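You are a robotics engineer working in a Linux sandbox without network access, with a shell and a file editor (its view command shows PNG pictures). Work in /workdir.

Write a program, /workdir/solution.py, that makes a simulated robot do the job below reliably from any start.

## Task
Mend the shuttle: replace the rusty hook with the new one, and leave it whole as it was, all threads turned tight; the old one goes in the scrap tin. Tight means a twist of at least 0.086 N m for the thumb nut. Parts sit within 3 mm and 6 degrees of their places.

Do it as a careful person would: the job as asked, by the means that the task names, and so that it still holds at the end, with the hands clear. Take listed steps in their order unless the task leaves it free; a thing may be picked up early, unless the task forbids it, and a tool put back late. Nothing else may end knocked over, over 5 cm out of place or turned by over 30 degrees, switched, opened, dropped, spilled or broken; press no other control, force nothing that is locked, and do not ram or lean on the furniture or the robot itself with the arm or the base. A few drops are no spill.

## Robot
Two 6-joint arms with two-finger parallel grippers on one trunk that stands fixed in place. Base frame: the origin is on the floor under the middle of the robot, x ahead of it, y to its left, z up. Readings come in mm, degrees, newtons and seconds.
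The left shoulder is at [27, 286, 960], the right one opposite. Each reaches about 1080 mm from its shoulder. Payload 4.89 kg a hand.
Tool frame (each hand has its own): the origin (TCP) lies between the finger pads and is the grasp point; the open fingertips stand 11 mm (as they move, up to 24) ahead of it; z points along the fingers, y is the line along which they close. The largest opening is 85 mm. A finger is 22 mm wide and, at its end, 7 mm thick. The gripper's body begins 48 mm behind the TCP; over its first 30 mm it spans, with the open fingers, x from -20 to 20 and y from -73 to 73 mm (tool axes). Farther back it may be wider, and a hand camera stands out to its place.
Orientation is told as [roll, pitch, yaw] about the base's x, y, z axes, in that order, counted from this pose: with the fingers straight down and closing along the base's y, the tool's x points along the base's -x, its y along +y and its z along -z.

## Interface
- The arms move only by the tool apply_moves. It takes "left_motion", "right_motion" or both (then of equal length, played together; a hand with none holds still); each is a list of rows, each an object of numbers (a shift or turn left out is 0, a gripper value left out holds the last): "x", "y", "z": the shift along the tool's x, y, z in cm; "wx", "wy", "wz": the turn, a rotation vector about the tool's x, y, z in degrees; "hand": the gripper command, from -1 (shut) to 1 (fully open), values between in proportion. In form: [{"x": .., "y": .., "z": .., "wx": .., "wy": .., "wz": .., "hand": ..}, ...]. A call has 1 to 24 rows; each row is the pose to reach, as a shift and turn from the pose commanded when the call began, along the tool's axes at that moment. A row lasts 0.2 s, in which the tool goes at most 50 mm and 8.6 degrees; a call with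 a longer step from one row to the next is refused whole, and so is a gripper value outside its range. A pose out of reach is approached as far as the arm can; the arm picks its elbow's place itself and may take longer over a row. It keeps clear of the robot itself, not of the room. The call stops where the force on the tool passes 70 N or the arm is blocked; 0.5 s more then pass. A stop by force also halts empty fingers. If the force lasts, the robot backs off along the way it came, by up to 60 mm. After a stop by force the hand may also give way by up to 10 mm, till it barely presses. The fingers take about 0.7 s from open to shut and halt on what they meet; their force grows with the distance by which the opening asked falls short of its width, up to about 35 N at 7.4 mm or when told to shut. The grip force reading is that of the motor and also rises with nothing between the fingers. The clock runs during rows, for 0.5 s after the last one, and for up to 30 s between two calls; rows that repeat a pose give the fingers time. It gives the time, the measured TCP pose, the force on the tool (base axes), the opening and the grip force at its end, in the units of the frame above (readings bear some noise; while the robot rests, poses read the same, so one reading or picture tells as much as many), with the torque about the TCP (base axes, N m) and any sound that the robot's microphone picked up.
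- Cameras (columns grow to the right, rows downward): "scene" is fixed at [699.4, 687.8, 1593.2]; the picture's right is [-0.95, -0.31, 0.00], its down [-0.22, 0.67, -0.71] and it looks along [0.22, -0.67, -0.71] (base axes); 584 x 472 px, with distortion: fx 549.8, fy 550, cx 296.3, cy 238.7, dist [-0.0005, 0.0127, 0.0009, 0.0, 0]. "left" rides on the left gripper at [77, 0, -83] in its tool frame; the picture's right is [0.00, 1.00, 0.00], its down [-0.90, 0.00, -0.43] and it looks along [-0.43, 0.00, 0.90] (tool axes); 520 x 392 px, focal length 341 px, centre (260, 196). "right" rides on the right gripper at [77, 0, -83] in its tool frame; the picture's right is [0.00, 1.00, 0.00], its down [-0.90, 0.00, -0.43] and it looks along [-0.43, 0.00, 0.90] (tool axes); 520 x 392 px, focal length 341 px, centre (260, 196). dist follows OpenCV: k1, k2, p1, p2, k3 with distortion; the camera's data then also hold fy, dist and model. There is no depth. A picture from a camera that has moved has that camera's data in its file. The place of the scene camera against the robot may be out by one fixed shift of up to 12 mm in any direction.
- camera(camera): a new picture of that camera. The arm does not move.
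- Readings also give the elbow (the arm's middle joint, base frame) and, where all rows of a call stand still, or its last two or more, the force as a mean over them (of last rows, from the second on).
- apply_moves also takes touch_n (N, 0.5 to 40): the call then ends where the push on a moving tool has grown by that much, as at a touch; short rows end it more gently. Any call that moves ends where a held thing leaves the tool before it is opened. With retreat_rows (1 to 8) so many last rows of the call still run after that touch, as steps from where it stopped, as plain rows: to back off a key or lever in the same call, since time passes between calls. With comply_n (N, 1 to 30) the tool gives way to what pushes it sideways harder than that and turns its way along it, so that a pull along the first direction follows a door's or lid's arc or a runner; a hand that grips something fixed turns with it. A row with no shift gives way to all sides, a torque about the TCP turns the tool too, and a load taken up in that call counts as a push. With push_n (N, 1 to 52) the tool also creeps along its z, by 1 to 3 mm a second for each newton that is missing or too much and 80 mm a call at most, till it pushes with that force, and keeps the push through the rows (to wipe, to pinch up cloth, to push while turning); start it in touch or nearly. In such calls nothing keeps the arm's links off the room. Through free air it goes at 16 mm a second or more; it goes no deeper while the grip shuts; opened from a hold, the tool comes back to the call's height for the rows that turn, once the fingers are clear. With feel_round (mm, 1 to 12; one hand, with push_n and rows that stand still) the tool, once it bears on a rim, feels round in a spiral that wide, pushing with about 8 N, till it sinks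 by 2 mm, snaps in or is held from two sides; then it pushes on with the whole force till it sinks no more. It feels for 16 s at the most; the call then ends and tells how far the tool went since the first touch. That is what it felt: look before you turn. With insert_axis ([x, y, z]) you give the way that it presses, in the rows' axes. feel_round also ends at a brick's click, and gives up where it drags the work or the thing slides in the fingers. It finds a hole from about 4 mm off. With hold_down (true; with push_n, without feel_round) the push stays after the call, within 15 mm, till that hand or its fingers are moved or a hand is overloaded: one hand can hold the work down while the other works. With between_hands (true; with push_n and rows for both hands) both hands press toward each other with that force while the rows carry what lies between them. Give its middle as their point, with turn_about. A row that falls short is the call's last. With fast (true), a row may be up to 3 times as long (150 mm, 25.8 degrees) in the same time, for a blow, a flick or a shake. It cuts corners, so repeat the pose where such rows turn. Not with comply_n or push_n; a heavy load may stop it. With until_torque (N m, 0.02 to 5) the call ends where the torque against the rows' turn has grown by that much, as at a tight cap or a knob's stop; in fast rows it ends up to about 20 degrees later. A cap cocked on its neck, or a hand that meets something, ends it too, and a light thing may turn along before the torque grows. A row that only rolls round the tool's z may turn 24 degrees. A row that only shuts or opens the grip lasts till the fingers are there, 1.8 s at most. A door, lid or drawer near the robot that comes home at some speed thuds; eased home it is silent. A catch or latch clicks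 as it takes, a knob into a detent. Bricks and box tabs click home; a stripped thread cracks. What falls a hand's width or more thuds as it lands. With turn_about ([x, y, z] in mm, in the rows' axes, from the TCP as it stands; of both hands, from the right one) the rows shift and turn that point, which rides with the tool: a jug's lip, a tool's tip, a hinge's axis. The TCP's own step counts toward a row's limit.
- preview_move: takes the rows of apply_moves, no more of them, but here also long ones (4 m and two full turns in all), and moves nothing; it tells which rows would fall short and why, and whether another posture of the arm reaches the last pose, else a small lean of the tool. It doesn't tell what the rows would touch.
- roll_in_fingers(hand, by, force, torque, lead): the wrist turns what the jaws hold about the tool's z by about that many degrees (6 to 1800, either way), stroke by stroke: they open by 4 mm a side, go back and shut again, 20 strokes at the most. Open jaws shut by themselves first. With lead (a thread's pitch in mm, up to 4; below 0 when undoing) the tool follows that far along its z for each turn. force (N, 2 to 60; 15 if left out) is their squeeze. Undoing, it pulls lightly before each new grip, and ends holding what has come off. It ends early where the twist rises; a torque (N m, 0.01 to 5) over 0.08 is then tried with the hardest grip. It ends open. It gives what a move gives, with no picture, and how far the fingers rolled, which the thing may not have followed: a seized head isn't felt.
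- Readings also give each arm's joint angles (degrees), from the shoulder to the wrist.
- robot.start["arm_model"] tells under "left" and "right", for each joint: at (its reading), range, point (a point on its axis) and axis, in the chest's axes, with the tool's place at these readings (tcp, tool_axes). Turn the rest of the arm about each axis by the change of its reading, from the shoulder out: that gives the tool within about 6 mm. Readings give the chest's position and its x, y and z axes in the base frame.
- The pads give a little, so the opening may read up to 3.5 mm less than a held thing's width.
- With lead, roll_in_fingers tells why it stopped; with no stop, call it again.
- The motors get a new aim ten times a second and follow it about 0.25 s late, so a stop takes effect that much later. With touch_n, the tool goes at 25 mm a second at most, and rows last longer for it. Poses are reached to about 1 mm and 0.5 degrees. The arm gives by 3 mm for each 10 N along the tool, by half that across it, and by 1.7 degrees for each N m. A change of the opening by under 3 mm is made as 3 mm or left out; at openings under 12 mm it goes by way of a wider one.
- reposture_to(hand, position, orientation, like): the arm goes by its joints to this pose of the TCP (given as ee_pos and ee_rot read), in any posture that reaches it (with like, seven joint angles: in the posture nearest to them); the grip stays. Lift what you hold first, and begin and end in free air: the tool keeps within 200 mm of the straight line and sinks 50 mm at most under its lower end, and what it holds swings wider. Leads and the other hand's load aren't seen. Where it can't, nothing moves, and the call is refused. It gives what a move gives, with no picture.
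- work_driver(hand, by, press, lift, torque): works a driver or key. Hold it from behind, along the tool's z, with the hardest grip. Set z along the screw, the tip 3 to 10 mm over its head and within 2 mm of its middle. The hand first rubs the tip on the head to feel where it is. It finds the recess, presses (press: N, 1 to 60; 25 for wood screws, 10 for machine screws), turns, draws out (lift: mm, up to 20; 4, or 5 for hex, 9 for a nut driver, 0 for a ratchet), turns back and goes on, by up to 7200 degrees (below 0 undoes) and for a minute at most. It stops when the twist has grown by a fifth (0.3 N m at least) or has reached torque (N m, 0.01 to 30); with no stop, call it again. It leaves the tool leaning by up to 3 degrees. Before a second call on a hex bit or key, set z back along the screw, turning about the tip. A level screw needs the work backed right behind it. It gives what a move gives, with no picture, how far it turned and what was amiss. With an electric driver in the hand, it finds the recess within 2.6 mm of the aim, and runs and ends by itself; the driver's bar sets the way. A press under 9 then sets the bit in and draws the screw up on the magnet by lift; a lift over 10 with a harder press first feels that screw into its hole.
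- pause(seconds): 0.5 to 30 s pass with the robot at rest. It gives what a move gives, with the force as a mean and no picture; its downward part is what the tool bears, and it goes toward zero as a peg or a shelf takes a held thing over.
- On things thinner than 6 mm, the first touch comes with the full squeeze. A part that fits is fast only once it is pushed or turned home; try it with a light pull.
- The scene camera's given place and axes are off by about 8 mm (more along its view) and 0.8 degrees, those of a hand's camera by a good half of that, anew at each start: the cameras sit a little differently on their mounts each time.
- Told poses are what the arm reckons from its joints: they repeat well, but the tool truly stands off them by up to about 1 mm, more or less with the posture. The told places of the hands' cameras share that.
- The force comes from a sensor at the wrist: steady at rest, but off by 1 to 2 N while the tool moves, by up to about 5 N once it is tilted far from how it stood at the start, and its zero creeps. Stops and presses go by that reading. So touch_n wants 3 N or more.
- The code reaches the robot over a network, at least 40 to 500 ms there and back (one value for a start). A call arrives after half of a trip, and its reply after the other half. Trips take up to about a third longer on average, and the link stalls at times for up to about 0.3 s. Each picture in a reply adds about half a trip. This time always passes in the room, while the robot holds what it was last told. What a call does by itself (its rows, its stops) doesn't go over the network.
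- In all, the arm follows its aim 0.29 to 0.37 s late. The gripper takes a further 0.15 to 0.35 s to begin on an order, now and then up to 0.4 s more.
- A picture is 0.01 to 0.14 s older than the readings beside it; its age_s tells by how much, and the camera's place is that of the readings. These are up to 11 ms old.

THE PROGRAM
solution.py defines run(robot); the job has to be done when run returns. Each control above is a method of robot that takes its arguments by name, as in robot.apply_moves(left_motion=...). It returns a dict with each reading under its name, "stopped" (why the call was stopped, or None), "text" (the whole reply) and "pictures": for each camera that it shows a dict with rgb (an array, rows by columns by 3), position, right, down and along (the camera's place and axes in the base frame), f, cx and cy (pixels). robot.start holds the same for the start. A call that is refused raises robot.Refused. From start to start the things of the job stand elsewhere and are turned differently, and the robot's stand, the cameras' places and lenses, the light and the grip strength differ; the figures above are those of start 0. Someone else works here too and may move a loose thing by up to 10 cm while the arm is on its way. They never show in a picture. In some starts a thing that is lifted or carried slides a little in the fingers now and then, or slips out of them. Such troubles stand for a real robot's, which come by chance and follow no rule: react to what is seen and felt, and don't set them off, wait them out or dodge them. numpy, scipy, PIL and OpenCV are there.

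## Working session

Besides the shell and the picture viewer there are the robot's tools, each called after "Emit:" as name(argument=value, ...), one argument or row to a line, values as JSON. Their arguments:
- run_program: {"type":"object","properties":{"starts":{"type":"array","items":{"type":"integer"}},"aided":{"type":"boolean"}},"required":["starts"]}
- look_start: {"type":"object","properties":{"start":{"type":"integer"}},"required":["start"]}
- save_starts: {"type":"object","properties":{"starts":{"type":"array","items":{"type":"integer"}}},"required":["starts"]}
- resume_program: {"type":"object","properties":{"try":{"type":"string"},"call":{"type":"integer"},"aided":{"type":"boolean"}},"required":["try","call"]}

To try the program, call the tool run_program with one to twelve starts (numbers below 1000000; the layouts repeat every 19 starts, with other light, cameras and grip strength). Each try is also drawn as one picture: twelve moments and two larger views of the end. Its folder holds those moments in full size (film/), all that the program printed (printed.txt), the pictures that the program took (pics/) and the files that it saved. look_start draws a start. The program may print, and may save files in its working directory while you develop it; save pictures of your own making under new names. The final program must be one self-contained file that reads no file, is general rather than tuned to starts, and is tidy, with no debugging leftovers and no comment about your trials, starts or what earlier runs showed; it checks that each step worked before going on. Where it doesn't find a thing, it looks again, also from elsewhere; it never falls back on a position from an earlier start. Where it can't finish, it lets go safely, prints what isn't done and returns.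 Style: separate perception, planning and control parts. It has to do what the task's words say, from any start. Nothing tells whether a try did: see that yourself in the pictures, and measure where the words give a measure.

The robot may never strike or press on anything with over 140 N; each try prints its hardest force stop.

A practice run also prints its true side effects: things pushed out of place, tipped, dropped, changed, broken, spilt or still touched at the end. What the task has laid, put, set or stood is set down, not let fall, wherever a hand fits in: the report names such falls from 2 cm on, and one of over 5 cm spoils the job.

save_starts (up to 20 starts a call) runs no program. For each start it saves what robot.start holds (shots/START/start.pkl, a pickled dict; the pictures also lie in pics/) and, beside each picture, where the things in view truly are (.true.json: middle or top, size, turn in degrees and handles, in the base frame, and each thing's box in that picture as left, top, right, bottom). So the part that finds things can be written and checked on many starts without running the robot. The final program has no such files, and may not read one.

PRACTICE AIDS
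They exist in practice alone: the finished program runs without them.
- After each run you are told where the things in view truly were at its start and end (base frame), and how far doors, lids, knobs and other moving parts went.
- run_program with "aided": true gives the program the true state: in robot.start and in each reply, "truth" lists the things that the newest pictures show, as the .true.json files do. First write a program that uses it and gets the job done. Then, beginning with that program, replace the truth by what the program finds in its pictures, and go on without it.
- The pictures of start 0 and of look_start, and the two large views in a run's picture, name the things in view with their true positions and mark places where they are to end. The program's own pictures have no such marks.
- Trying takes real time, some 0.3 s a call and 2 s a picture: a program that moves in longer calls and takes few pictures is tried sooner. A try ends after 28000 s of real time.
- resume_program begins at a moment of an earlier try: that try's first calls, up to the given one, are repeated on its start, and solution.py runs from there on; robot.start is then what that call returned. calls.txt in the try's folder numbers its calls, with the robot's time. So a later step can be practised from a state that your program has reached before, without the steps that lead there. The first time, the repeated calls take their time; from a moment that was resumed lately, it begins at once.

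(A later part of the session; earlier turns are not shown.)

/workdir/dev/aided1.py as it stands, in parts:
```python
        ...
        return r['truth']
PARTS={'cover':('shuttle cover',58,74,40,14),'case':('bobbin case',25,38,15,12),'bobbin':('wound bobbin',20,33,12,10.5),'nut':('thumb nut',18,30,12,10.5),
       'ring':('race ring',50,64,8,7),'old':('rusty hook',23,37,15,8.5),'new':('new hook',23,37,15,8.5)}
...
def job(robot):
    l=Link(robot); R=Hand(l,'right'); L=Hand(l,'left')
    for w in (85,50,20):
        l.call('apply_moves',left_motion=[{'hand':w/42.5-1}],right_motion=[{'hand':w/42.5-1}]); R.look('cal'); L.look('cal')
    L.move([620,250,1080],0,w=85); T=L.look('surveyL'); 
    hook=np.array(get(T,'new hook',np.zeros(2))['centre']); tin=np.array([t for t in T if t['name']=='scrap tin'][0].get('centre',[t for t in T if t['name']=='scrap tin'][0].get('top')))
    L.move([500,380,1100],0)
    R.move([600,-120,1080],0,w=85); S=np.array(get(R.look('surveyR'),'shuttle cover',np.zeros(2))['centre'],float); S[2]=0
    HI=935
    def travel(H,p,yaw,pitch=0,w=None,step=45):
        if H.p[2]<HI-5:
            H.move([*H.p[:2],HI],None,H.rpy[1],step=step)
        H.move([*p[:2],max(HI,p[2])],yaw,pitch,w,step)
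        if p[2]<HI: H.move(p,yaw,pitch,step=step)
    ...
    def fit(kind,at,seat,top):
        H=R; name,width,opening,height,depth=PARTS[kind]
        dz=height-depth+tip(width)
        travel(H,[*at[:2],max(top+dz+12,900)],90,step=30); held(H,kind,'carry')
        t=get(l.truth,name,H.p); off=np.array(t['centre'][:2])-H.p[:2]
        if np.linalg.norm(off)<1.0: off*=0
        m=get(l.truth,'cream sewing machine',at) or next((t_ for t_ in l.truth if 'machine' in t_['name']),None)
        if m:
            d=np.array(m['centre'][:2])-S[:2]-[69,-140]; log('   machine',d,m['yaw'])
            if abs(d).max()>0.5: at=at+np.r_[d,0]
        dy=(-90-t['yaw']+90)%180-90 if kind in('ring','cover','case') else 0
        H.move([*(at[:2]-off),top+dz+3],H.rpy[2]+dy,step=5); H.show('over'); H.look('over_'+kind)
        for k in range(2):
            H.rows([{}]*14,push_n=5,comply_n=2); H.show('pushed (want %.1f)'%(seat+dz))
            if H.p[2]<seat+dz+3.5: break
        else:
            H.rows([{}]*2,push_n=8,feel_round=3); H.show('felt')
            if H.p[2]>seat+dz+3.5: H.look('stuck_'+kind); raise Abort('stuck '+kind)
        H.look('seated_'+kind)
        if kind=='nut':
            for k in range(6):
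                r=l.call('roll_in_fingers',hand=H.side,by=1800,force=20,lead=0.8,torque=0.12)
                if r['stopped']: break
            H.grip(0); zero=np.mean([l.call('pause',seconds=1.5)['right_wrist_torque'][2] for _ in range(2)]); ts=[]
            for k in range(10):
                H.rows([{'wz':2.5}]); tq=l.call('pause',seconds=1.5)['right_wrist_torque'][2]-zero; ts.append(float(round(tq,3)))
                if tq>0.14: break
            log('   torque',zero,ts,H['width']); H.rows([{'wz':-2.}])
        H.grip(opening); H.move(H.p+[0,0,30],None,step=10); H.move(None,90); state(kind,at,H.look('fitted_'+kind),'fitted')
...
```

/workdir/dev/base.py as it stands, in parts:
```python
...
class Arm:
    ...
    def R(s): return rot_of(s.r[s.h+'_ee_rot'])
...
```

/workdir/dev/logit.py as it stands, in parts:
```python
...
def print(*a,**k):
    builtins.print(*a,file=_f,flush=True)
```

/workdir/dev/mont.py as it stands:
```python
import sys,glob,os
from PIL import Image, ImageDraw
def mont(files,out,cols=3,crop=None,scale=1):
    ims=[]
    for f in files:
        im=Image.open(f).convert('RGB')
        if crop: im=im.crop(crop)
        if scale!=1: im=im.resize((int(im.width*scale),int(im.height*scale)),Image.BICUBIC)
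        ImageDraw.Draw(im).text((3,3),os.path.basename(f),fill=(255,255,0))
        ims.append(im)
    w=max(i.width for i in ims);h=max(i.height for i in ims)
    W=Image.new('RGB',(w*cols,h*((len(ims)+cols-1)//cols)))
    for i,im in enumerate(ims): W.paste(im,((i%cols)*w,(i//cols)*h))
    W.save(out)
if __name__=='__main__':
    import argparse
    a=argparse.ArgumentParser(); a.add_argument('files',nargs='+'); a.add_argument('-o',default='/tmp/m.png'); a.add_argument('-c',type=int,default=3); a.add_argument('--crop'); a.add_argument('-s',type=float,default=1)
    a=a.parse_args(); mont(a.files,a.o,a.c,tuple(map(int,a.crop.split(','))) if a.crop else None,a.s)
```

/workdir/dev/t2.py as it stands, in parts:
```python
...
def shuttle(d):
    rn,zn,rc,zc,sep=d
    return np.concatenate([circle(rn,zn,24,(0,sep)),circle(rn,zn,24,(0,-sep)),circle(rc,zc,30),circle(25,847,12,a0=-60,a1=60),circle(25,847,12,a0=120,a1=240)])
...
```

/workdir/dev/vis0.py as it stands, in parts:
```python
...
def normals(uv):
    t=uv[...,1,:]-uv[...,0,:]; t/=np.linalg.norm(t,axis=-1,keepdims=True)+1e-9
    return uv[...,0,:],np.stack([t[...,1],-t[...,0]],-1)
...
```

```bash
cd /workdir; ls runs/015_start3 | tr '\n' ' ' | sed 's/\.pkl//g; s/v[0-9]*_[a-zA-Z_]*\.png//g'; python3 dev/mont.py $(for s in 2 3 4 5 6 7 8 12 13 15 16 18; do ls runs/015_start$s/v*_put_old.png | head -1; done) -c 4 -s 0.75
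```

```text
calls.txt film film.png log.txt pics printed.txt solution.py v001_cal  v002_cal  v003_cal  v004_cal  v005_cal  v006_cal  v007_surveyL  v008_surveyR  v009_hover_cover  v010_lift_cover  v011_carry_cover  v012_put_cover  v013_shuttle  v014_shuttle  v015_hover_case  v016_lift_case  v017_carry_case  v018_put_case  v019_hover_bobbin  v020_lift_bobbin  v021_carry_bobbin  v022_put_bobbin  v023_hover_nut  v024_lift_nut  v025_carry_nut  v026_put_nut  v027_hover_nut  v028_lift_nut  v029_carry_nut  v030_put_nut  v031_hover_ring  v032_lift_ring  v033_carry_ring  v034_put_ring  v035_oldbeak  v036_oldbeak  v037_hover_old  v038_lift_old  v039_carry_old  v040_put_old  v041_bare  v042_hover_old  v043_lift_old  v044_carry_old  v045_put_old  v046_hover_new  v047_lift_new  v048_carry_new  v049_put_new  v050_hover_new  v051_lift_new  v052_carry_new  v053_over_new  v054_seated_new  v055_fitted_new  v056_newbeak  v057_newbeak  v058_hover_ring  v059_lift_ring  v060_carry_ring  v061_over_ring  v062_seated_ring  v063_fitted_ring  v064_hover_nut  v065_lift_nut  v066_carry_nut  v067_over_nut  v068_seated_nut  v069_fitted_nut  v070_hover_nut  v071_lift_nut  v072_carry_nut  v073_over_nut  v074_seated_nut  v075_fitted_nut  v076_hover_bobbin  v077_lift_bobbin  v078_carry_bobbin  v079_over_bobbin  v080_seated_bobbin  v081_fitted_bobbin  v082_hover_case  v083_lift_case  v084_carry_case  v085_over_case  v086_seated_case  v087_fitted_case  v088_pressed  v089_hover_cover  v090_lift_cover  v091_carry_cover  v092_over_cover  v093_seated_cover  v094_fitted_cover  v095_pressed  ls: cannot access 'runs/015_start15/v*_put_old.png': No such file or directory
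```

View /tmp/m.png

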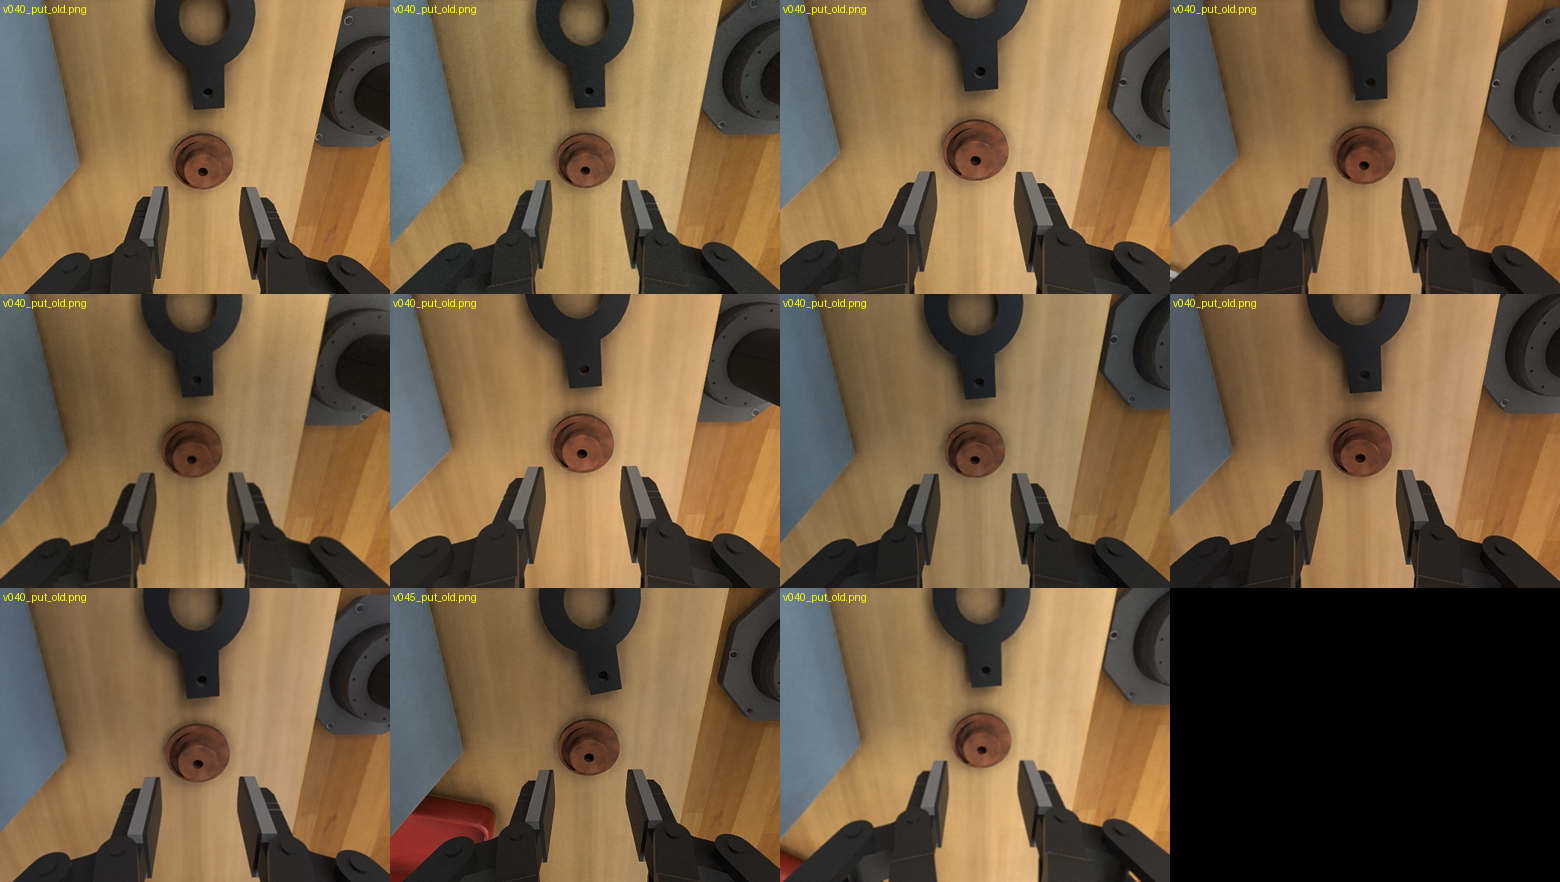

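```bash
cd /workdir/runs/015_start8; python3 ../../dev/mont.py v064*.png v065*.png v067*.png v076*.png v077*.png v079*.png v082*.png v083*.png v085*.png v050*.png v051*.png v053*.png -c 6 --crop 150,130,370,340 -s 1.3
```

```text
(no output)
```

View /tmp/m.png

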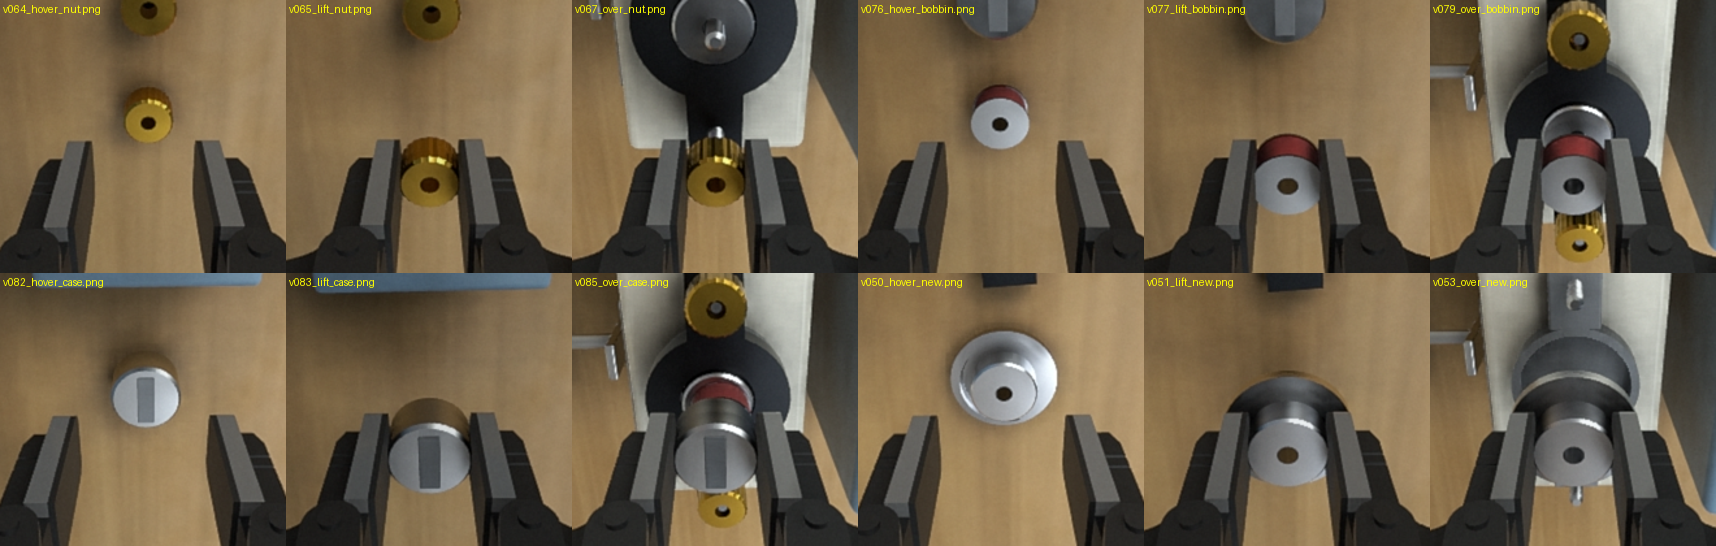

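```bash
cd /workdir/runs/015_start8; python3 ../../dev/mont.py v008*.png v009*.png v010*.png v013*.png v014*.png v041*.png v059*.png v061*.png v092*.png -c 3 -s 1
```

```text
(no output)
```

View /tmp/m.png

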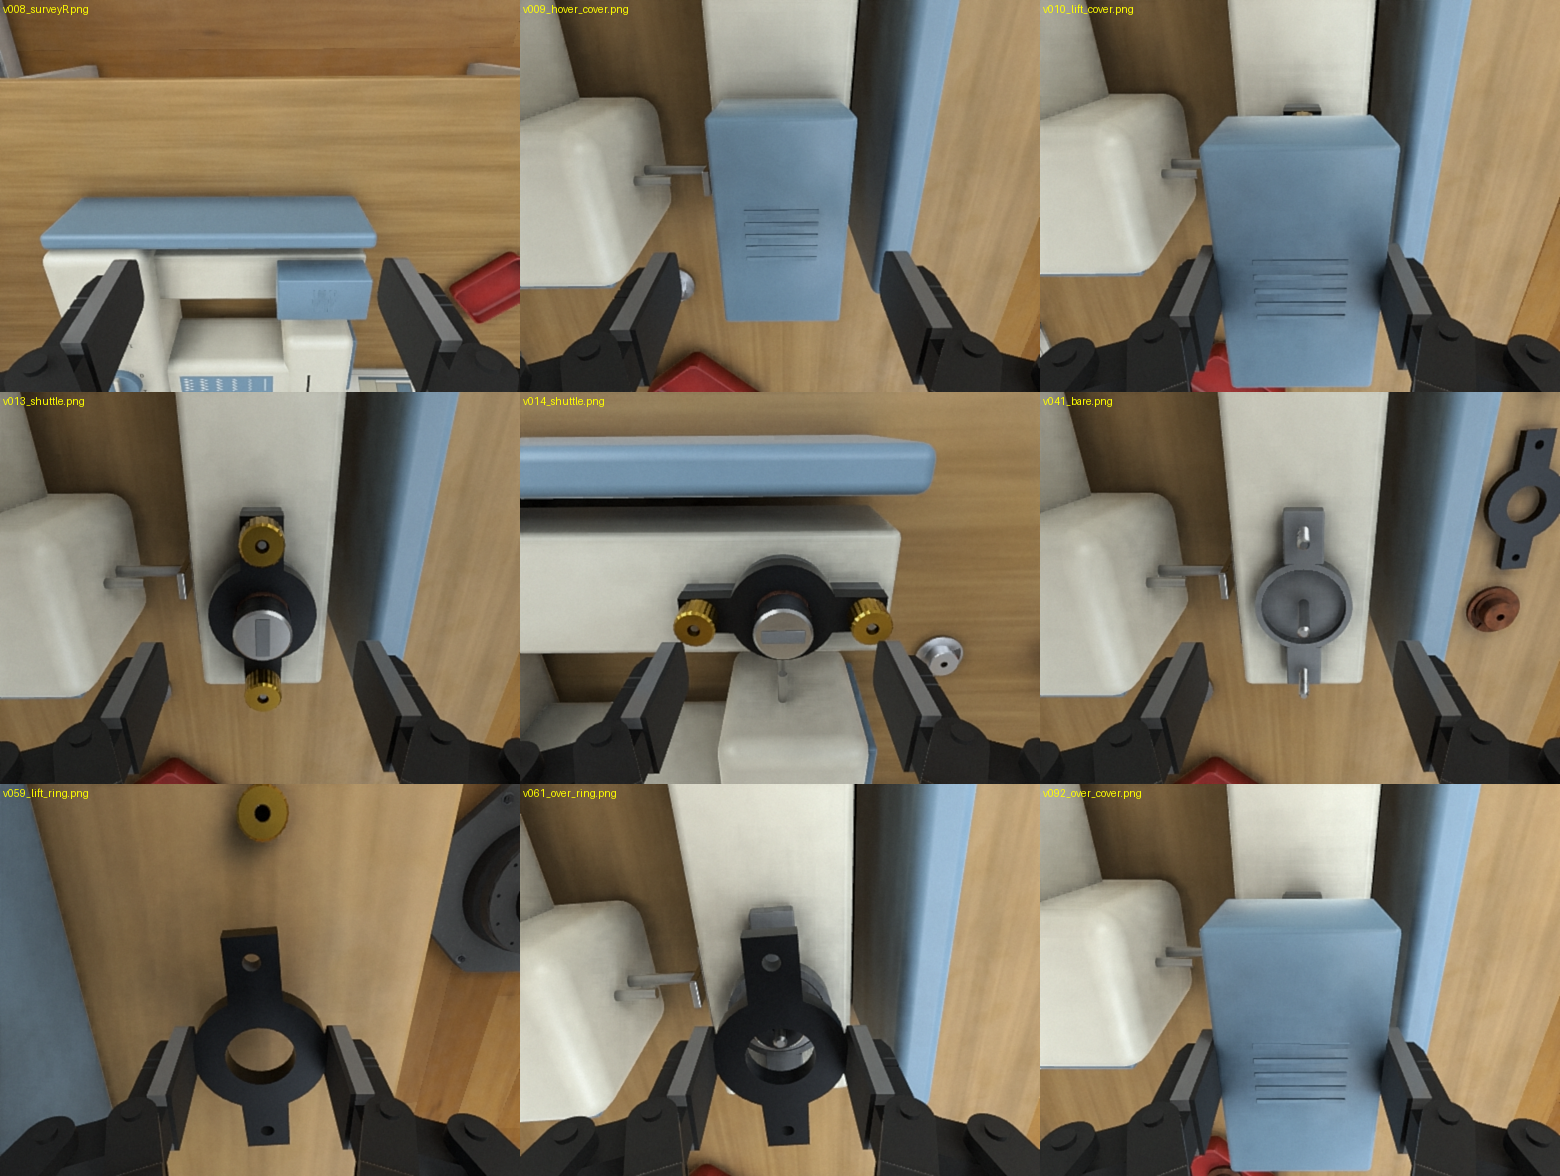

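```bash
cd /workdir; cat > dev/ds.py <<'E'
import pickle,glob,numpy as np,cv2
def load(f):
    d=pickle.load(open(f,'rb')); d['rgb']=cv2.imread(f[:-4]+'.png')[...,::-1].copy(); d['file']=f; return d
def views(pat,run='015'): return [load(f) for f in sorted(glob.glob('/workdir/runs/%s_start*/v*_%s.pkl'%(run,pat)))]
def proj(p,X):
    d=np.asarray(X,float)-np.array(p['position']); z=d@np.array(p['along'])
    return np.stack([p['cx']+p['f']*(d@np.array(p['right']))/z,p['cy']+p['f']*(d@np.array(p['down']))/z],-1)
def tile(ims,c):
    h=max(i.shape[0] for i in ims); w=max(i.shape[1] for i in ims)
    o=np.zeros((h*((len(ims)+c-1)//c),w*c,3),np.uint8)
    for k,i in enumerate(ims): o[k//c*h:k//c*h+i.shape[0],k%c*w:k%c*w+i.shape[1]]=i
    return o
def save(im,f='/tmp/m.png'): cv2.imwrite(f,im[...,::-1])
E
python3 - <<'E'
import sys; sys.path.insert(0,'/workdir/dev')
from ds import *
ims=[]
for s in (3,4,5,6,8,12):
  for pat in ('oldbeak','newbeak','hover_new'):
    for f in sorted(glob.glob(f'/workdir/runs/015_start{s}/v*_{pat}.pkl'))[:1 if pat=='oldbeak' else 2]:
        d=load(f); t=[t for t in d['truth'] if ('rusty' if pat=='oldbeak' else 'new hook') in t['name']][0]
        u=proj(d['pic'],t['centre']).astype(int); im=cv2.resize(d['rgb'][u[1]-55:u[1]+55,u[0]-55:u[0]+55],None,fx=2.4,fy=2.4,interpolation=cv2.INTER_CUBIC)
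        cv2.putText(im,'%d %d'%(s,(t['yaw']-d['rpy'][2])%360),(2,14),0,0.5,(255,255,0)); ims.append(im)
save(tile(ims,5))
for i in range(19):
    import json
    for c in ('scene','left','right'):
        t=[x for x in json.load(open(f'/workdir/shots/{i}/pics/000_{c}.true.json'))['things']]
        n={x['name'] for x in t}-{'new hook','shuttle cover','scrap tin','cream sewing machine'}
        if n: print(i,c,[x for x in t if x['name'] in n])
E
```

```text
(no output)
```

View /tmp/m.png

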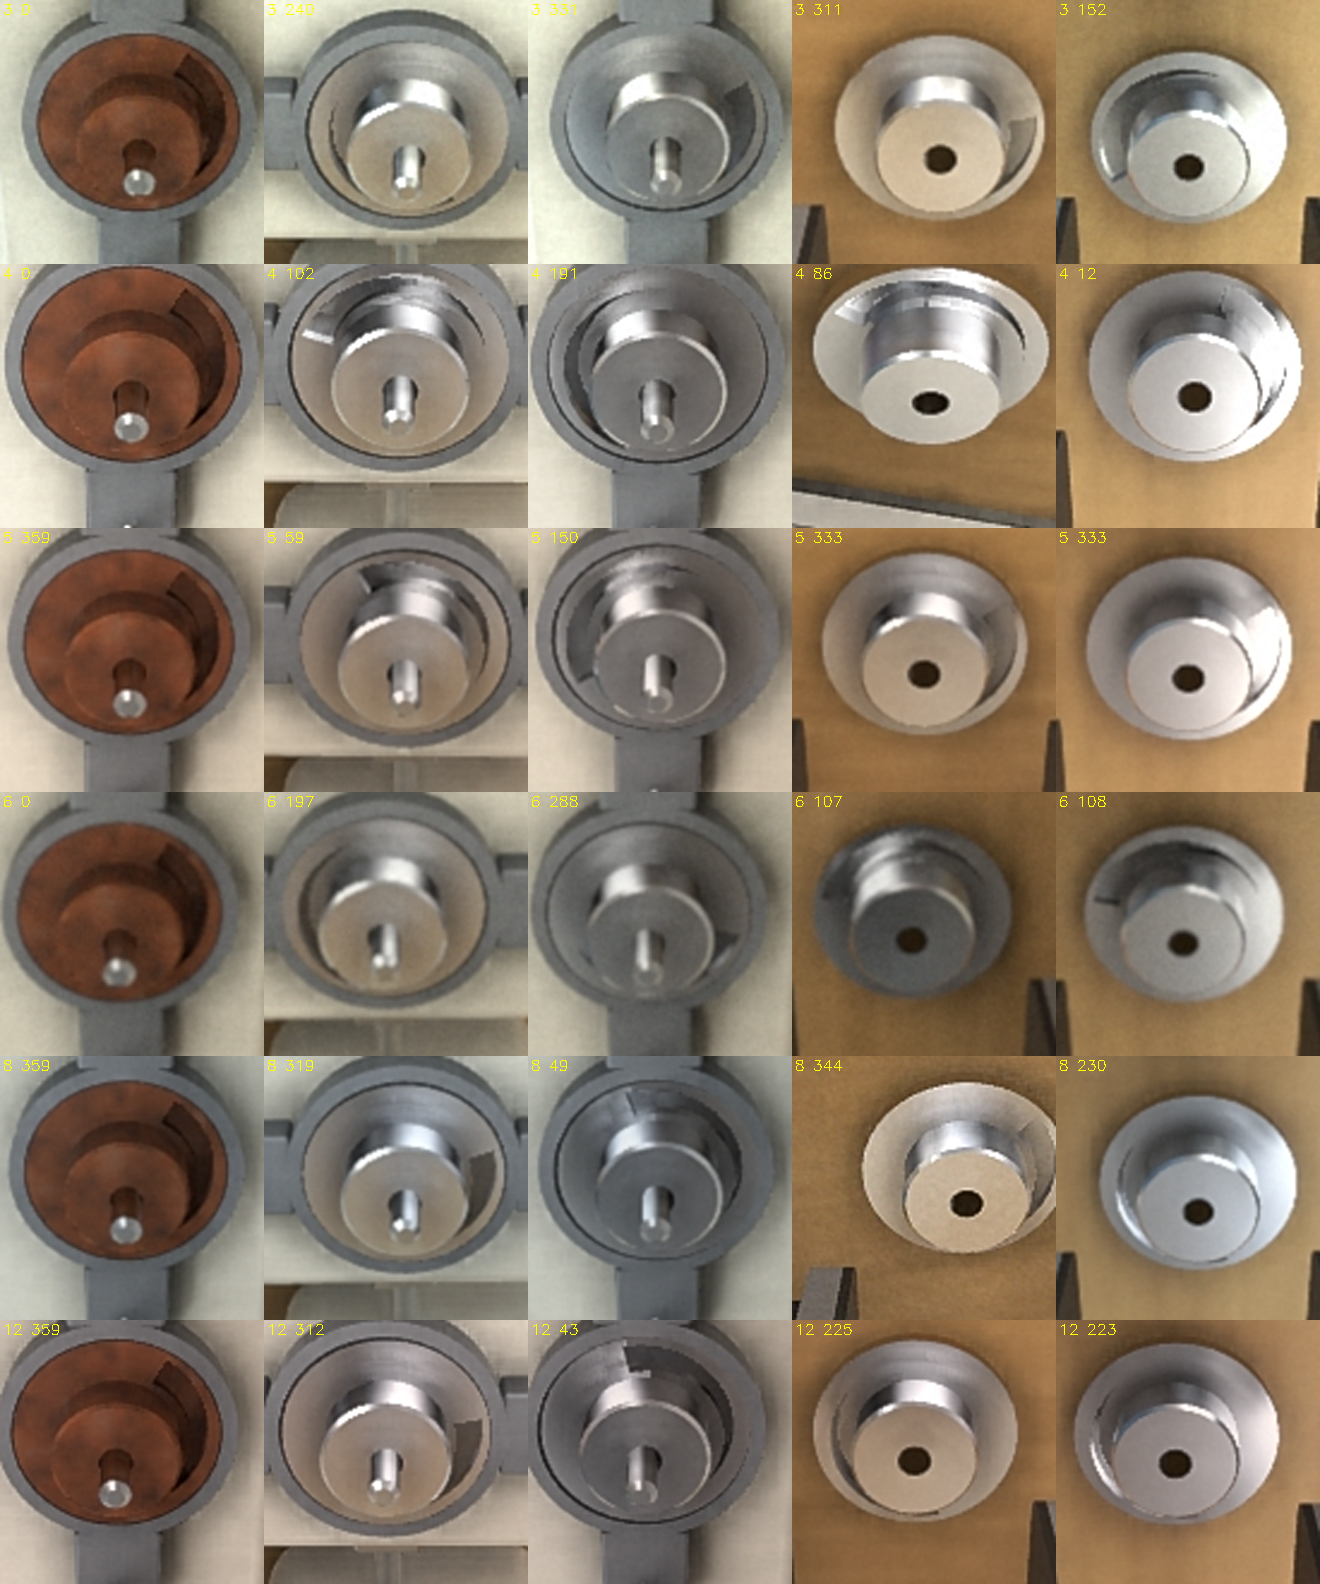

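```bash
cd /workdir; python3 - <<'E'
import sys; sys.path.insert(0,'/workdir/dev')
from ds import *
seen={}
for f in sorted(glob.glob('/workdir/runs/01[45]_start*/v*.pkl')):
    d=pickle.load(open(f,'rb')); s=f.split('/')[3]
    for t in d['truth']:
        if t['name']=='shuttle cover' and d['tag']=='surveyR': seen.setdefault(s,{})['S']=t['centre']
        if t['name'] not in ('new hook','shuttle cover','scrap tin','cream sewing machine','race ring','thumb nut','wound bobbin','bobbin case','rusty hook'):
            seen.setdefault(s,{})[t['name']]=(t.get('centre'),t['size'],t['yaw'],t.get('tilt'),t.get('foot_top_z'))
for k,v in seen.items(): print(k,v)
E
python3 dev/mont.py $(for s in 2 4 6 7 13 15 16 18; do ls runs/015_start$s/v007*.png; done) -c 4 -s 0.8
```

```text
014_start1 {'S': [695.0, -50.0, 850.0], 'leaflet': ([999.0, 301.0, 873.0], [420.0, 193.0, 265.0], -84.0, 0, [740.0, 1005.0])}
015_start12 {'S': [745.0, -50.0, 850.0], 'leaflet': ([1078.0, 332.0, 873.0], [420.0, 193.0, 265.0], -91.0, 0, [740.0, 1005.0])}
015_start13 {'S': [745.0, -150.0, 850.0], 'leaflet': ([1096.0, 173.0, 873.0], [420.0, 193.0, 265.0], -90.0, 0, [740.0, 1005.0])}
015_start15 {'S': [845.0, -150.0, 850.0], 'leaflet': ([1075.0, 215.0, 873.0], [420.0, 193.0, 265.0], -98.0, 0, [740.0, 1005.0])}
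015_start16 {'S': [845.0, -100.0, 850.0], 'leaflet': ([1161.0, 217.0, 873.0], [420.0, 193.0, 265.0], -88.0, 0, [740.0, 1005.0])}
015_start18 {'S': [795.0, -50.0, 850.0], 'leaflet': ([1140.0, 300.0, 873.0], [420.0, 193.0, 265.0], -91.0, 0, [740.0, 1005.0])}
015_start2 {'S': [695.0, -150.0, 850.0], 'leaflet': ([1066.0, 176.0, 873.0], [420.0, 193.0, 265.0], -92.0, 0, [740.0, 1005.0])}
015_start3 {'S': [745.0, -100.0, 850.0], 'leaflet': ([1122.0, 149.0, 873.0], [420.0, 193.0, 265.0], -88.0, 0, [740.0, 1005.0])}
015_start4 {'S': [845.0, -150.0, 850.0], 'leaflet': ([1116.0, 142.0, 873.0], [420.0, 193.0, 265.0], -90.0, 0, [740.0, 1005.0])}
015_start5 {'S': [795.0, -150.0, 850.0], 'leaflet': ([1139.0, 91.0, 873.0], [420.0, 193.0, 265.0], -86.0, 0, [740.0, 1005.0])}
015_start6 {'S': [645.0, -100.0, 850.0], 'leaflet': ([1013.0, 215.0, 873.0], [420.0, 193.0, 265.0], -89.0, 0, [740.0, 1005.0])}
015_start7 {'S': [645.0, -100.0, 850.0], 'leaflet': ([1000.0, 188.0, 873.0], [420.0, 193.0, 265.0], -82.0, 0, [740.0, 1005.0])}
015_start8 {'S': [795.0, -50.0, 850.0], 'leaflet': ([1171.0, 229.0, 873.0], [420.0, 193.0, 265.0], -91.0, 0, [740.0, 1005.0])}
```

View /tmp/m.png

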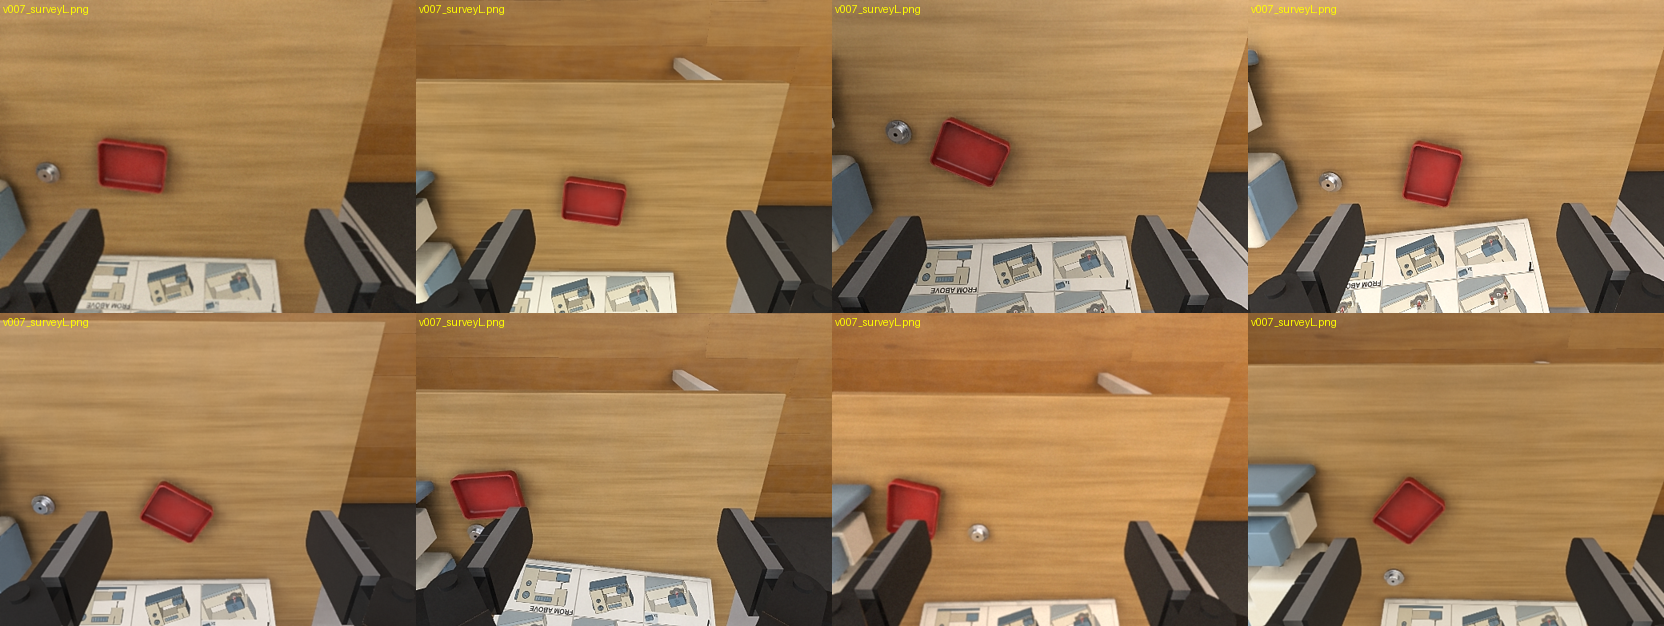

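```bash
cd /workdir; cat > dev/col.py <<'E'
import sys; sys.path.insert(0,'/workdir/dev')
from ds import *
np.set_printoptions(suppress=True,precision=2,linewidth=160)
def feat(rgb):
    l=np.log(cv2.GaussianBlur(rgb.astype(np.float32),(0,0),1.0)+6)
    return np.stack([l[...,0]-l[...,1],l[...,2]-l[...,1],l.mean(-1)],-1)
G={'thumb nut':(6,6),'wound bobbin':(7,6),'bobbin case':(9,7.5),'new hook':(8,7.5),'rusty hook':(8,7.5),'race ring':(18,4),'shuttle cover':(24,20),'scrap tin':(20,-7)}
acc={};wood={}
for s in sorted(glob.glob('/workdir/runs/01[45]_start*')):
    W={}
    for side,tag in (('left','surveyL'),('right','surveyR')):
        d=load(glob.glob(s+'/v*_%s.pkl'%tag)[0]); F=feat(d['rgb'])[100:200,130:390].reshape(-1,3)
        F=F[(F[:,0]>0.05)&(F[:,1]<-0.2)]; W[side]=np.median(F,0) if len(F)>200 else None
    if W['right'] is None:
        F=feat(load(glob.glob(s+'/v*_put_case.pkl')[0])['rgb'])[20:200,130:390].reshape(-1,3); W['right']=np.median(F,0)
    ws=[]
    for f in sorted(glob.glob(s+'/v*.pkl')):
        d=load(f)
        if d['side']=='scene' or not d['tag'].startswith(('hover','survey','put','lift','over')): continue
        F=feat(d['rgb']); a=F.reshape(-1,3)[::7]; m=(np.abs(a[:,:2]-W[d['side']][:2])<[0.1,0.2]).all(1)
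        if d['tag'].startswith('put') and d['side']=='right': ws.append(np.median(a[m],0)-W['right'])
        for t in d['truth']:
            if t['name'] in G and 'centre' in t and t['tilt']<5:
                key={'thumb nut':'nut','wound bobbin':'bobbin','bobbin case':'case','new hook':'new','rusty hook':'old','race ring':'ring','shuttle cover':'cover'}.get(t['name'])
                if not(d['tag'].endswith(str(key)) or (d['tag']=='surveyL' and t['name'] in('new hook','scrap tin'))): continue
                if key=='nut' and np.linalg.norm(np.array(t['centre'][:2])-d['p'][:2])>15: continue
                r,dz=G[t['name']]; an=np.arange(12)*np.pi/6
                u=proj(d['pic'],np.array(t['centre'])+np.c_[r*np.cos(an),r*np.sin(an),dz+0*an]).astype(int)
                if (u<0).any() or (u>=[520,392]).any(): continue
                acc.setdefault((t['name'],d['tag'][:4] in('lift','over')),[]).append(np.median(F[u[:,1],u[:,0]],0)-W[d['side']])
    print(s[-8:],W['left'],W['right'],'near',np.mean(ws,0),np.std(ws,0))
for k,v in sorted(acc.items()):
    v=np.array(v); print(k,len(v),'med',np.median(v,0),'lo',np.percentile(v,3,0),'hi',np.percentile(v,97,0))
E
python3 dev/col.py
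```

```text
4_start1 [ 0.22 -0.41  4.82] [ 0.21 -0.36  4.82] near [-0.    0.01 -0.12] [0.01 0.01 0.06]
_start12 [ 0.25 -0.42  4.81] [ 0.26 -0.39  4.9 ] near [ 0.01  0.02 -0.15] [0.01 0.01 0.05]
_start13 [ 0.23 -0.41  4.93] [ 0.22 -0.37  4.85] near [ 0.    0.03 -0.15] [0.01 0.01 0.06]
_start15 [ 0.22 -0.39  4.96] [ 0.22 -0.39  5.12] near [-0.01  0.05 -0.24] [0.01 0.01 0.08]
_start16 [ 0.29 -0.47  5.  ] [ 0.24 -0.45  4.82] near [-0.01  0.07 -0.17] [0.01 0.01 0.03]
_start18 [ 0.26 -0.47  4.85] [ 0.22 -0.41  5.09] near [-0.01  0.03 -0.21] [0.01 0.01 0.06]
5_start2 [ 0.25 -0.48  4.85] [ 0.24 -0.47  4.86] near [-0.01  0.05 -0.06] [0.01 0.02 0.05]
5_start3 [ 0.24 -0.47  5.01] [ 0.18 -0.42  5.04] near [-0.    0.03 -0.19] [0.01 0.01 0.06]
5_start4 [ 0.23 -0.47  4.91] [ 0.23 -0.43  5.05] near [-0.01  0.04 -0.17] [0.01 0.02 0.05]
5_start5 [ 0.2  -0.42  4.89] [ 0.26 -0.43  5.01] near [-0.    0.03 -0.21] [0.01 0.01 0.07]
5_start6 [ 0.24 -0.43  4.87] [ 0.25 -0.45  4.7 ] near [-0.02  0.04  0.05] [0.01 0.02 0.04]
5_start7 [ 0.24 -0.44  5.  ] [ 0.27 -0.46  4.78] near [-0.03  0.06  0.08] [0.01 0.01 0.04]
5_start8 [ 0.23 -0.42  5.01] [ 0.19 -0.39  4.89] near [ 0.    0.04 -0.17] [0.01 0.01 0.03]
('bobbin case', False) 34 med [-0.21  0.39  0.11] lo [-0.23  0.23 -0.38] hi [-0.1   0.42  0.46]
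('bobbin case', True) 28 med [-0.19  0.38 -0.14] lo [-0.22  0.34 -0.37] hi [-0.16  0.41  0.21]
('new hook', False) 46 med [-0.19  0.38 -0.02] lo [-0.24  0.14 -0.82] hi [-0.04  0.43  0.36]
('new hook', True) 32 med [-0.18  0.39 -0.07] lo [-0.24  0.28 -0.4 ] hi [-0.12  0.43  0.16]
('race ring', False) 48 med [-0.24  0.45 -1.03] lo [-0.27  0.39 -1.21] hi [-0.21  0.47 -0.66]
('race ring', True) 38 med [-0.23  0.44 -1.21] lo [-0.27  0.38 -1.42] hi [-0.21  0.47 -0.55]
('rusty hook', False) 54 med [ 0.24  0.11 -0.65] lo [ 0.21  0.07 -1.02] hi [ 0.26  0.16 -0.44]
('rusty hook', True) 28 med [ 0.2   0.15 -0.98] lo [ 0.05  0.11 -1.19] hi [ 0.25  0.2  -0.57]
('scrap tin', False) 12 med [ 0.81  0.34 -0.53] lo [ 0.75  0.33 -0.64] hi [ 0.87  0.37 -0.43]
('shuttle cover', False) 35 med [-0.4   0.52  0.06] lo [-0.43  0.5  -0.05] hi [-0.37  0.56  0.29]
('shuttle cover', True) 29 med [-0.4   0.53 -0.05] lo [-0.43  0.49 -0.15] hi [-0.36  0.56  0.04]
('thumb nut', False) 72 med [ 0.02 -0.55 -0.28] lo [-0.07 -0.66 -0.94] hi [0.07 0.06 0.05]
('thumb nut', True) 61 med [ 0.02 -0.46 -0.35] lo [-0.25 -0.66 -0.79] hi [0.08 0.2  0.39]
('wound bobbin', False) 34 med [-0.19  0.38  0.01] lo [-0.24  0.15 -0.6 ] hi [-0.03  0.42  0.5 ]
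('wound bobbin', True) 28 med [-0.18  0.37 -0.2 ] lo [-0.22  0.33 -0.53] hi [-0.14  0.41  0.21]
```

```bash
mkdir -p /workdir/src; cd /workdir/src; cat > a_geometry.py <<'E'
"""Replace the rusty hook in a sewing machine's shuttle.

The shuttle is taken apart (cover, bobbin case, bobbin, two thumb nuts, race
ring), the old hook goes into the scrap tin, and the shuttle is rebuilt round
the new hook.  The file has five parts: geometry, the shapes of the things,
perception, planning and control.  Lengths are in mm, angles in degrees.
"""
import itertools
from dataclasses import dataclass, field

import cv2
import numpy as np
from scipy.spatial.transform import Rotation

# =============================================================================
# Geometry
# =============================================================================
UP = np.array([0.0, 0.0, 1.0])


def turn(x=0.0, y=0.0, z=0.0):
    """The rotation about the fixed x, y and z axes, in that order."""
    return Rotation.from_euler("xyz", [x, y, z], degrees=True).as_matrix()


def wrap(angle, period=360.0):
    return (angle + period / 2) % period - period / 2


def unit(vectors):
    return vectors / (np.linalg.norm(vectors, axis=-1, keepdims=True) + 1e-12)


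def grid(*axes):
    """All combinations of the values on the axes, one a row."""
    return np.stack(np.meshgrid(*axes, indexing="ij"), -1).reshape(-1, len(axes)).astype(float)


def span(half, step):
    """Evenly spaced values from -half to half that include 0."""
    count = int(round(half / step))
    return np.arange(-count, count + 1) * float(step)


class Pose:
    """A rigid placement.  Calling it carries points into the outer frame."""

    def __init__(self, p=(0, 0, 0), R=np.eye(3)):
        self.p = np.array(p, float)
        self.R = np.array(R, float)

    def __call__(self, points):
        return np.asarray(points, float) @ self.R.T + self.p

    def __mul__(self, other):
        return Pose(self(other.p), self.R @ other.R)

    def inverse(self):
        return Pose(-self.p @ self.R, self.R.T)

    def shifted(self, offset):
        return Pose(self.p + offset, self.R)

    @property
    def yaw(self):
        return np.degrees(np.arctan2(-self.R[0, 1], self.R[1, 1]))

    @property
    def tilt(self):
        return np.degrees(np.arccos(np.clip(self.R[2, 2], -1, 1)))


class Prism:
    """A convex outline (anticlockwise) drawn out from one height to another."""

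    def __init__(self, outline, bottom, top):
        self.outline, self.bottom, self.top = np.array(outline, float), bottom, top
        along = unit(np.roll(self.outline, -1, 0) - self.outline)
        sides = np.c_[along[:, 1], -along[:, 0], np.zeros(len(along))]
        self.normals = np.vstack([sides, UP, -UP])
        self.offsets = np.r_[(sides[:, :2] * self.outline).sum(1), top, -bottom]
        self.corners = np.vstack([np.c_[self.outline, np.full(len(along), z)] for z in (bottom, top)])

    def hides(self, points, eye, skin):
        """Which points the prism, less a skin all round, hides from the eye."""
        depth = self.offsets - skin - points @ self.normals.T
        rate = (eye - points) @ self.normals.T
        reach = depth / np.where(np.abs(rate) < 1e-9, 1e-9, rate)
        enter = np.where(rate <= -1e-9, reach, 0).max(1, initial=0)
        leave = np.where(rate > -1e-9, reach, 1).min(1, initial=1)
        return enter < leave

    def surface(self, step):
        """Points all over the prism, taken as its bounding box."""
        low, high = self.corners.min(0), self.corners.max(0)
        points = grid(*[np.linspace(a, b, int(np.ceil((b - a) / step)) + 1) for a, b in zip(low, high)])
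        return points[((points == low) | (points == high)).any(1)]


def block(x, y, z):
    (x0, x1), (y0, y1) = sorted(x), sorted(y)
    return Prism([(x0, y0), (x1, y0), (x1, y1), (x0, y1)], *z)


def around(radius, count, z=0.0, y=0.0, phase=0.0):
    """Points on a level circle."""
    angle = np.arange(count) * 2 * np.pi / count + phase
    return np.c_[radius * np.cos(angle), y + radius * np.sin(angle), np.full(count, z)]


class Shape:
    """What a thing looks like: its solids, its edges and its coloured spots."""

    def __init__(self, skin=0.3):
        self.solids, self.circles, self.rods, self.spots = [], [], [], {}
        self.skin = skin

    def circle(self, radius, z, y=0.0):
        self.circles.append((radius, z, y))
        return self

    def line(self, start, end, radius=0.0):
        """A straight edge; with a radius, the two flanks of a round rod."""
        self.rods.append((np.array(start, float), np.array(end, float), radius))
        return self

    def loop(self, x, y, z, radius=0.0):
        """A level rectangle of straight edges."""
        corners = [(x[0], y[0], z), (x[1], y[0], z), (x[1], y[1], z), (x[0], y[1], z)]
        for start, end in zip(corners, corners[1:] + corners[:1]):
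            self.line(start, end, radius)
        return self

    def solid(self, prism):
        self.solids.append(prism)
        return self

    def cylinder(self, radius, z, y=0.0):
        self.solid(Prism(around(radius, 24, y=y)[:, :2], *z))
        return self.circle(radius, z[0], y).circle(radius, z[1], y).line((0, y, z[0]), (0, y, z[1]), radius)

    def box(self, x, y, z, rounding=0.0):
        self.solid(block(*[(a + 0.3 * rounding, b - 0.3 * rounding) for a, b in (x, y, z)]))
        x, y, z = [(a + rounding, b - rounding) for a, b in (x, y, z)]
        for corner in itertools.product(x, y):
            self.line((*corner, z[0]), (*corner, z[1]), rounding)
        return self.loop(x, y, z[0], rounding).loop(x, y, z[1], rounding)

    def paint(self, material, *points):
        self.spots[material] = np.vstack(points)
        return self

    @property
    def corners(self):
        return np.vstack([solid.corners for solid in self.solids])

    def hides(self, points, eye):
        hidden = np.zeros(len(points), bool)
        for solid in self.solids:
            hidden |= solid.hides(points, eye, self.skin)
        return hidden

    def edges(self, eye, step):
        """Short pieces (two points each) along the edges that face the eye."""
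        pieces = []
        for radius, z, y in self.circles:
            count = max(10, int(2 * np.pi * radius / step))
            pieces.append(np.stack([around(radius, count, z, y), around(radius, count, z, y, 0.01)], 1))
        for start, end, radius in self.rods:
            count = max(2, int(np.linalg.norm(end - start) / step))
            points = start + (end - start) * np.linspace(0, 1, count + 2)[1:-1, None]
            way = unit(end - start)
            flank = radius * unit(np.cross(way, eye - start))
            for side in (flank, -flank) if radius else (flank,):
                pieces.append(np.stack([points + side, points + side + 0.1 * way], 1))
        pieces = np.concatenate(pieces)
        return pieces[~self.hides(pieces[:, 0], eye)]


E
cat > /tmp/ov.py <<'E'
import sys; sys.path.insert(0,'/workdir/dev')
from ds import *
import json
# machine dims: back-project hand-picked views
for f,z in (('/workdir/runs/015_start6/v008_surveyR.pkl',874),):
    d=load(f); print(d['p'],d['rpy'])
ims=[]
def ortho(d,z,S,x=(-240,260),y=(-380,140),k=1.5):
    X,Y=np.meshgrid(np.arange(x[0],x[1],1/k),np.arange(y[0],y[1],1/k),indexing='ij')
    u=proj(d['pic'],np.stack([X+S[0],Y+S[1],z+0*X],-1)).astype(np.float32)-0.5
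    im=cv2.remap(d['rgb'],u,None,cv2.INTER_LINEAR)
    for a in range(-200,260,50): cv2.line(im,(0,int((a-x[0])*k)),(12,int((a-x[0])*k)),(255,0,0)); cv2.putText(im,str(a),(14,int((a-x[0])*k)+4),0,0.4,(255,0,0))
    for a in range(-350,140,50): cv2.line(im,(int((a-y[0])*k),0),(int((a-y[0])*k),12),(255,0,0)); cv2.putText(im,str(a),(int((a-y[0])*k)-10,24),0,0.4,(255,0,0))
    return im
d=load('/workdir/runs/015_start6/v008_surveyR.pkl')
save(tile([ortho(d,874,(645,-100)),ortho(d,830,(645,-100))],2))
E
python3 /tmp/ov.py
```

```text
[ 600.  -120.  1079.7] [-0.1 -0.2  0. ]
```

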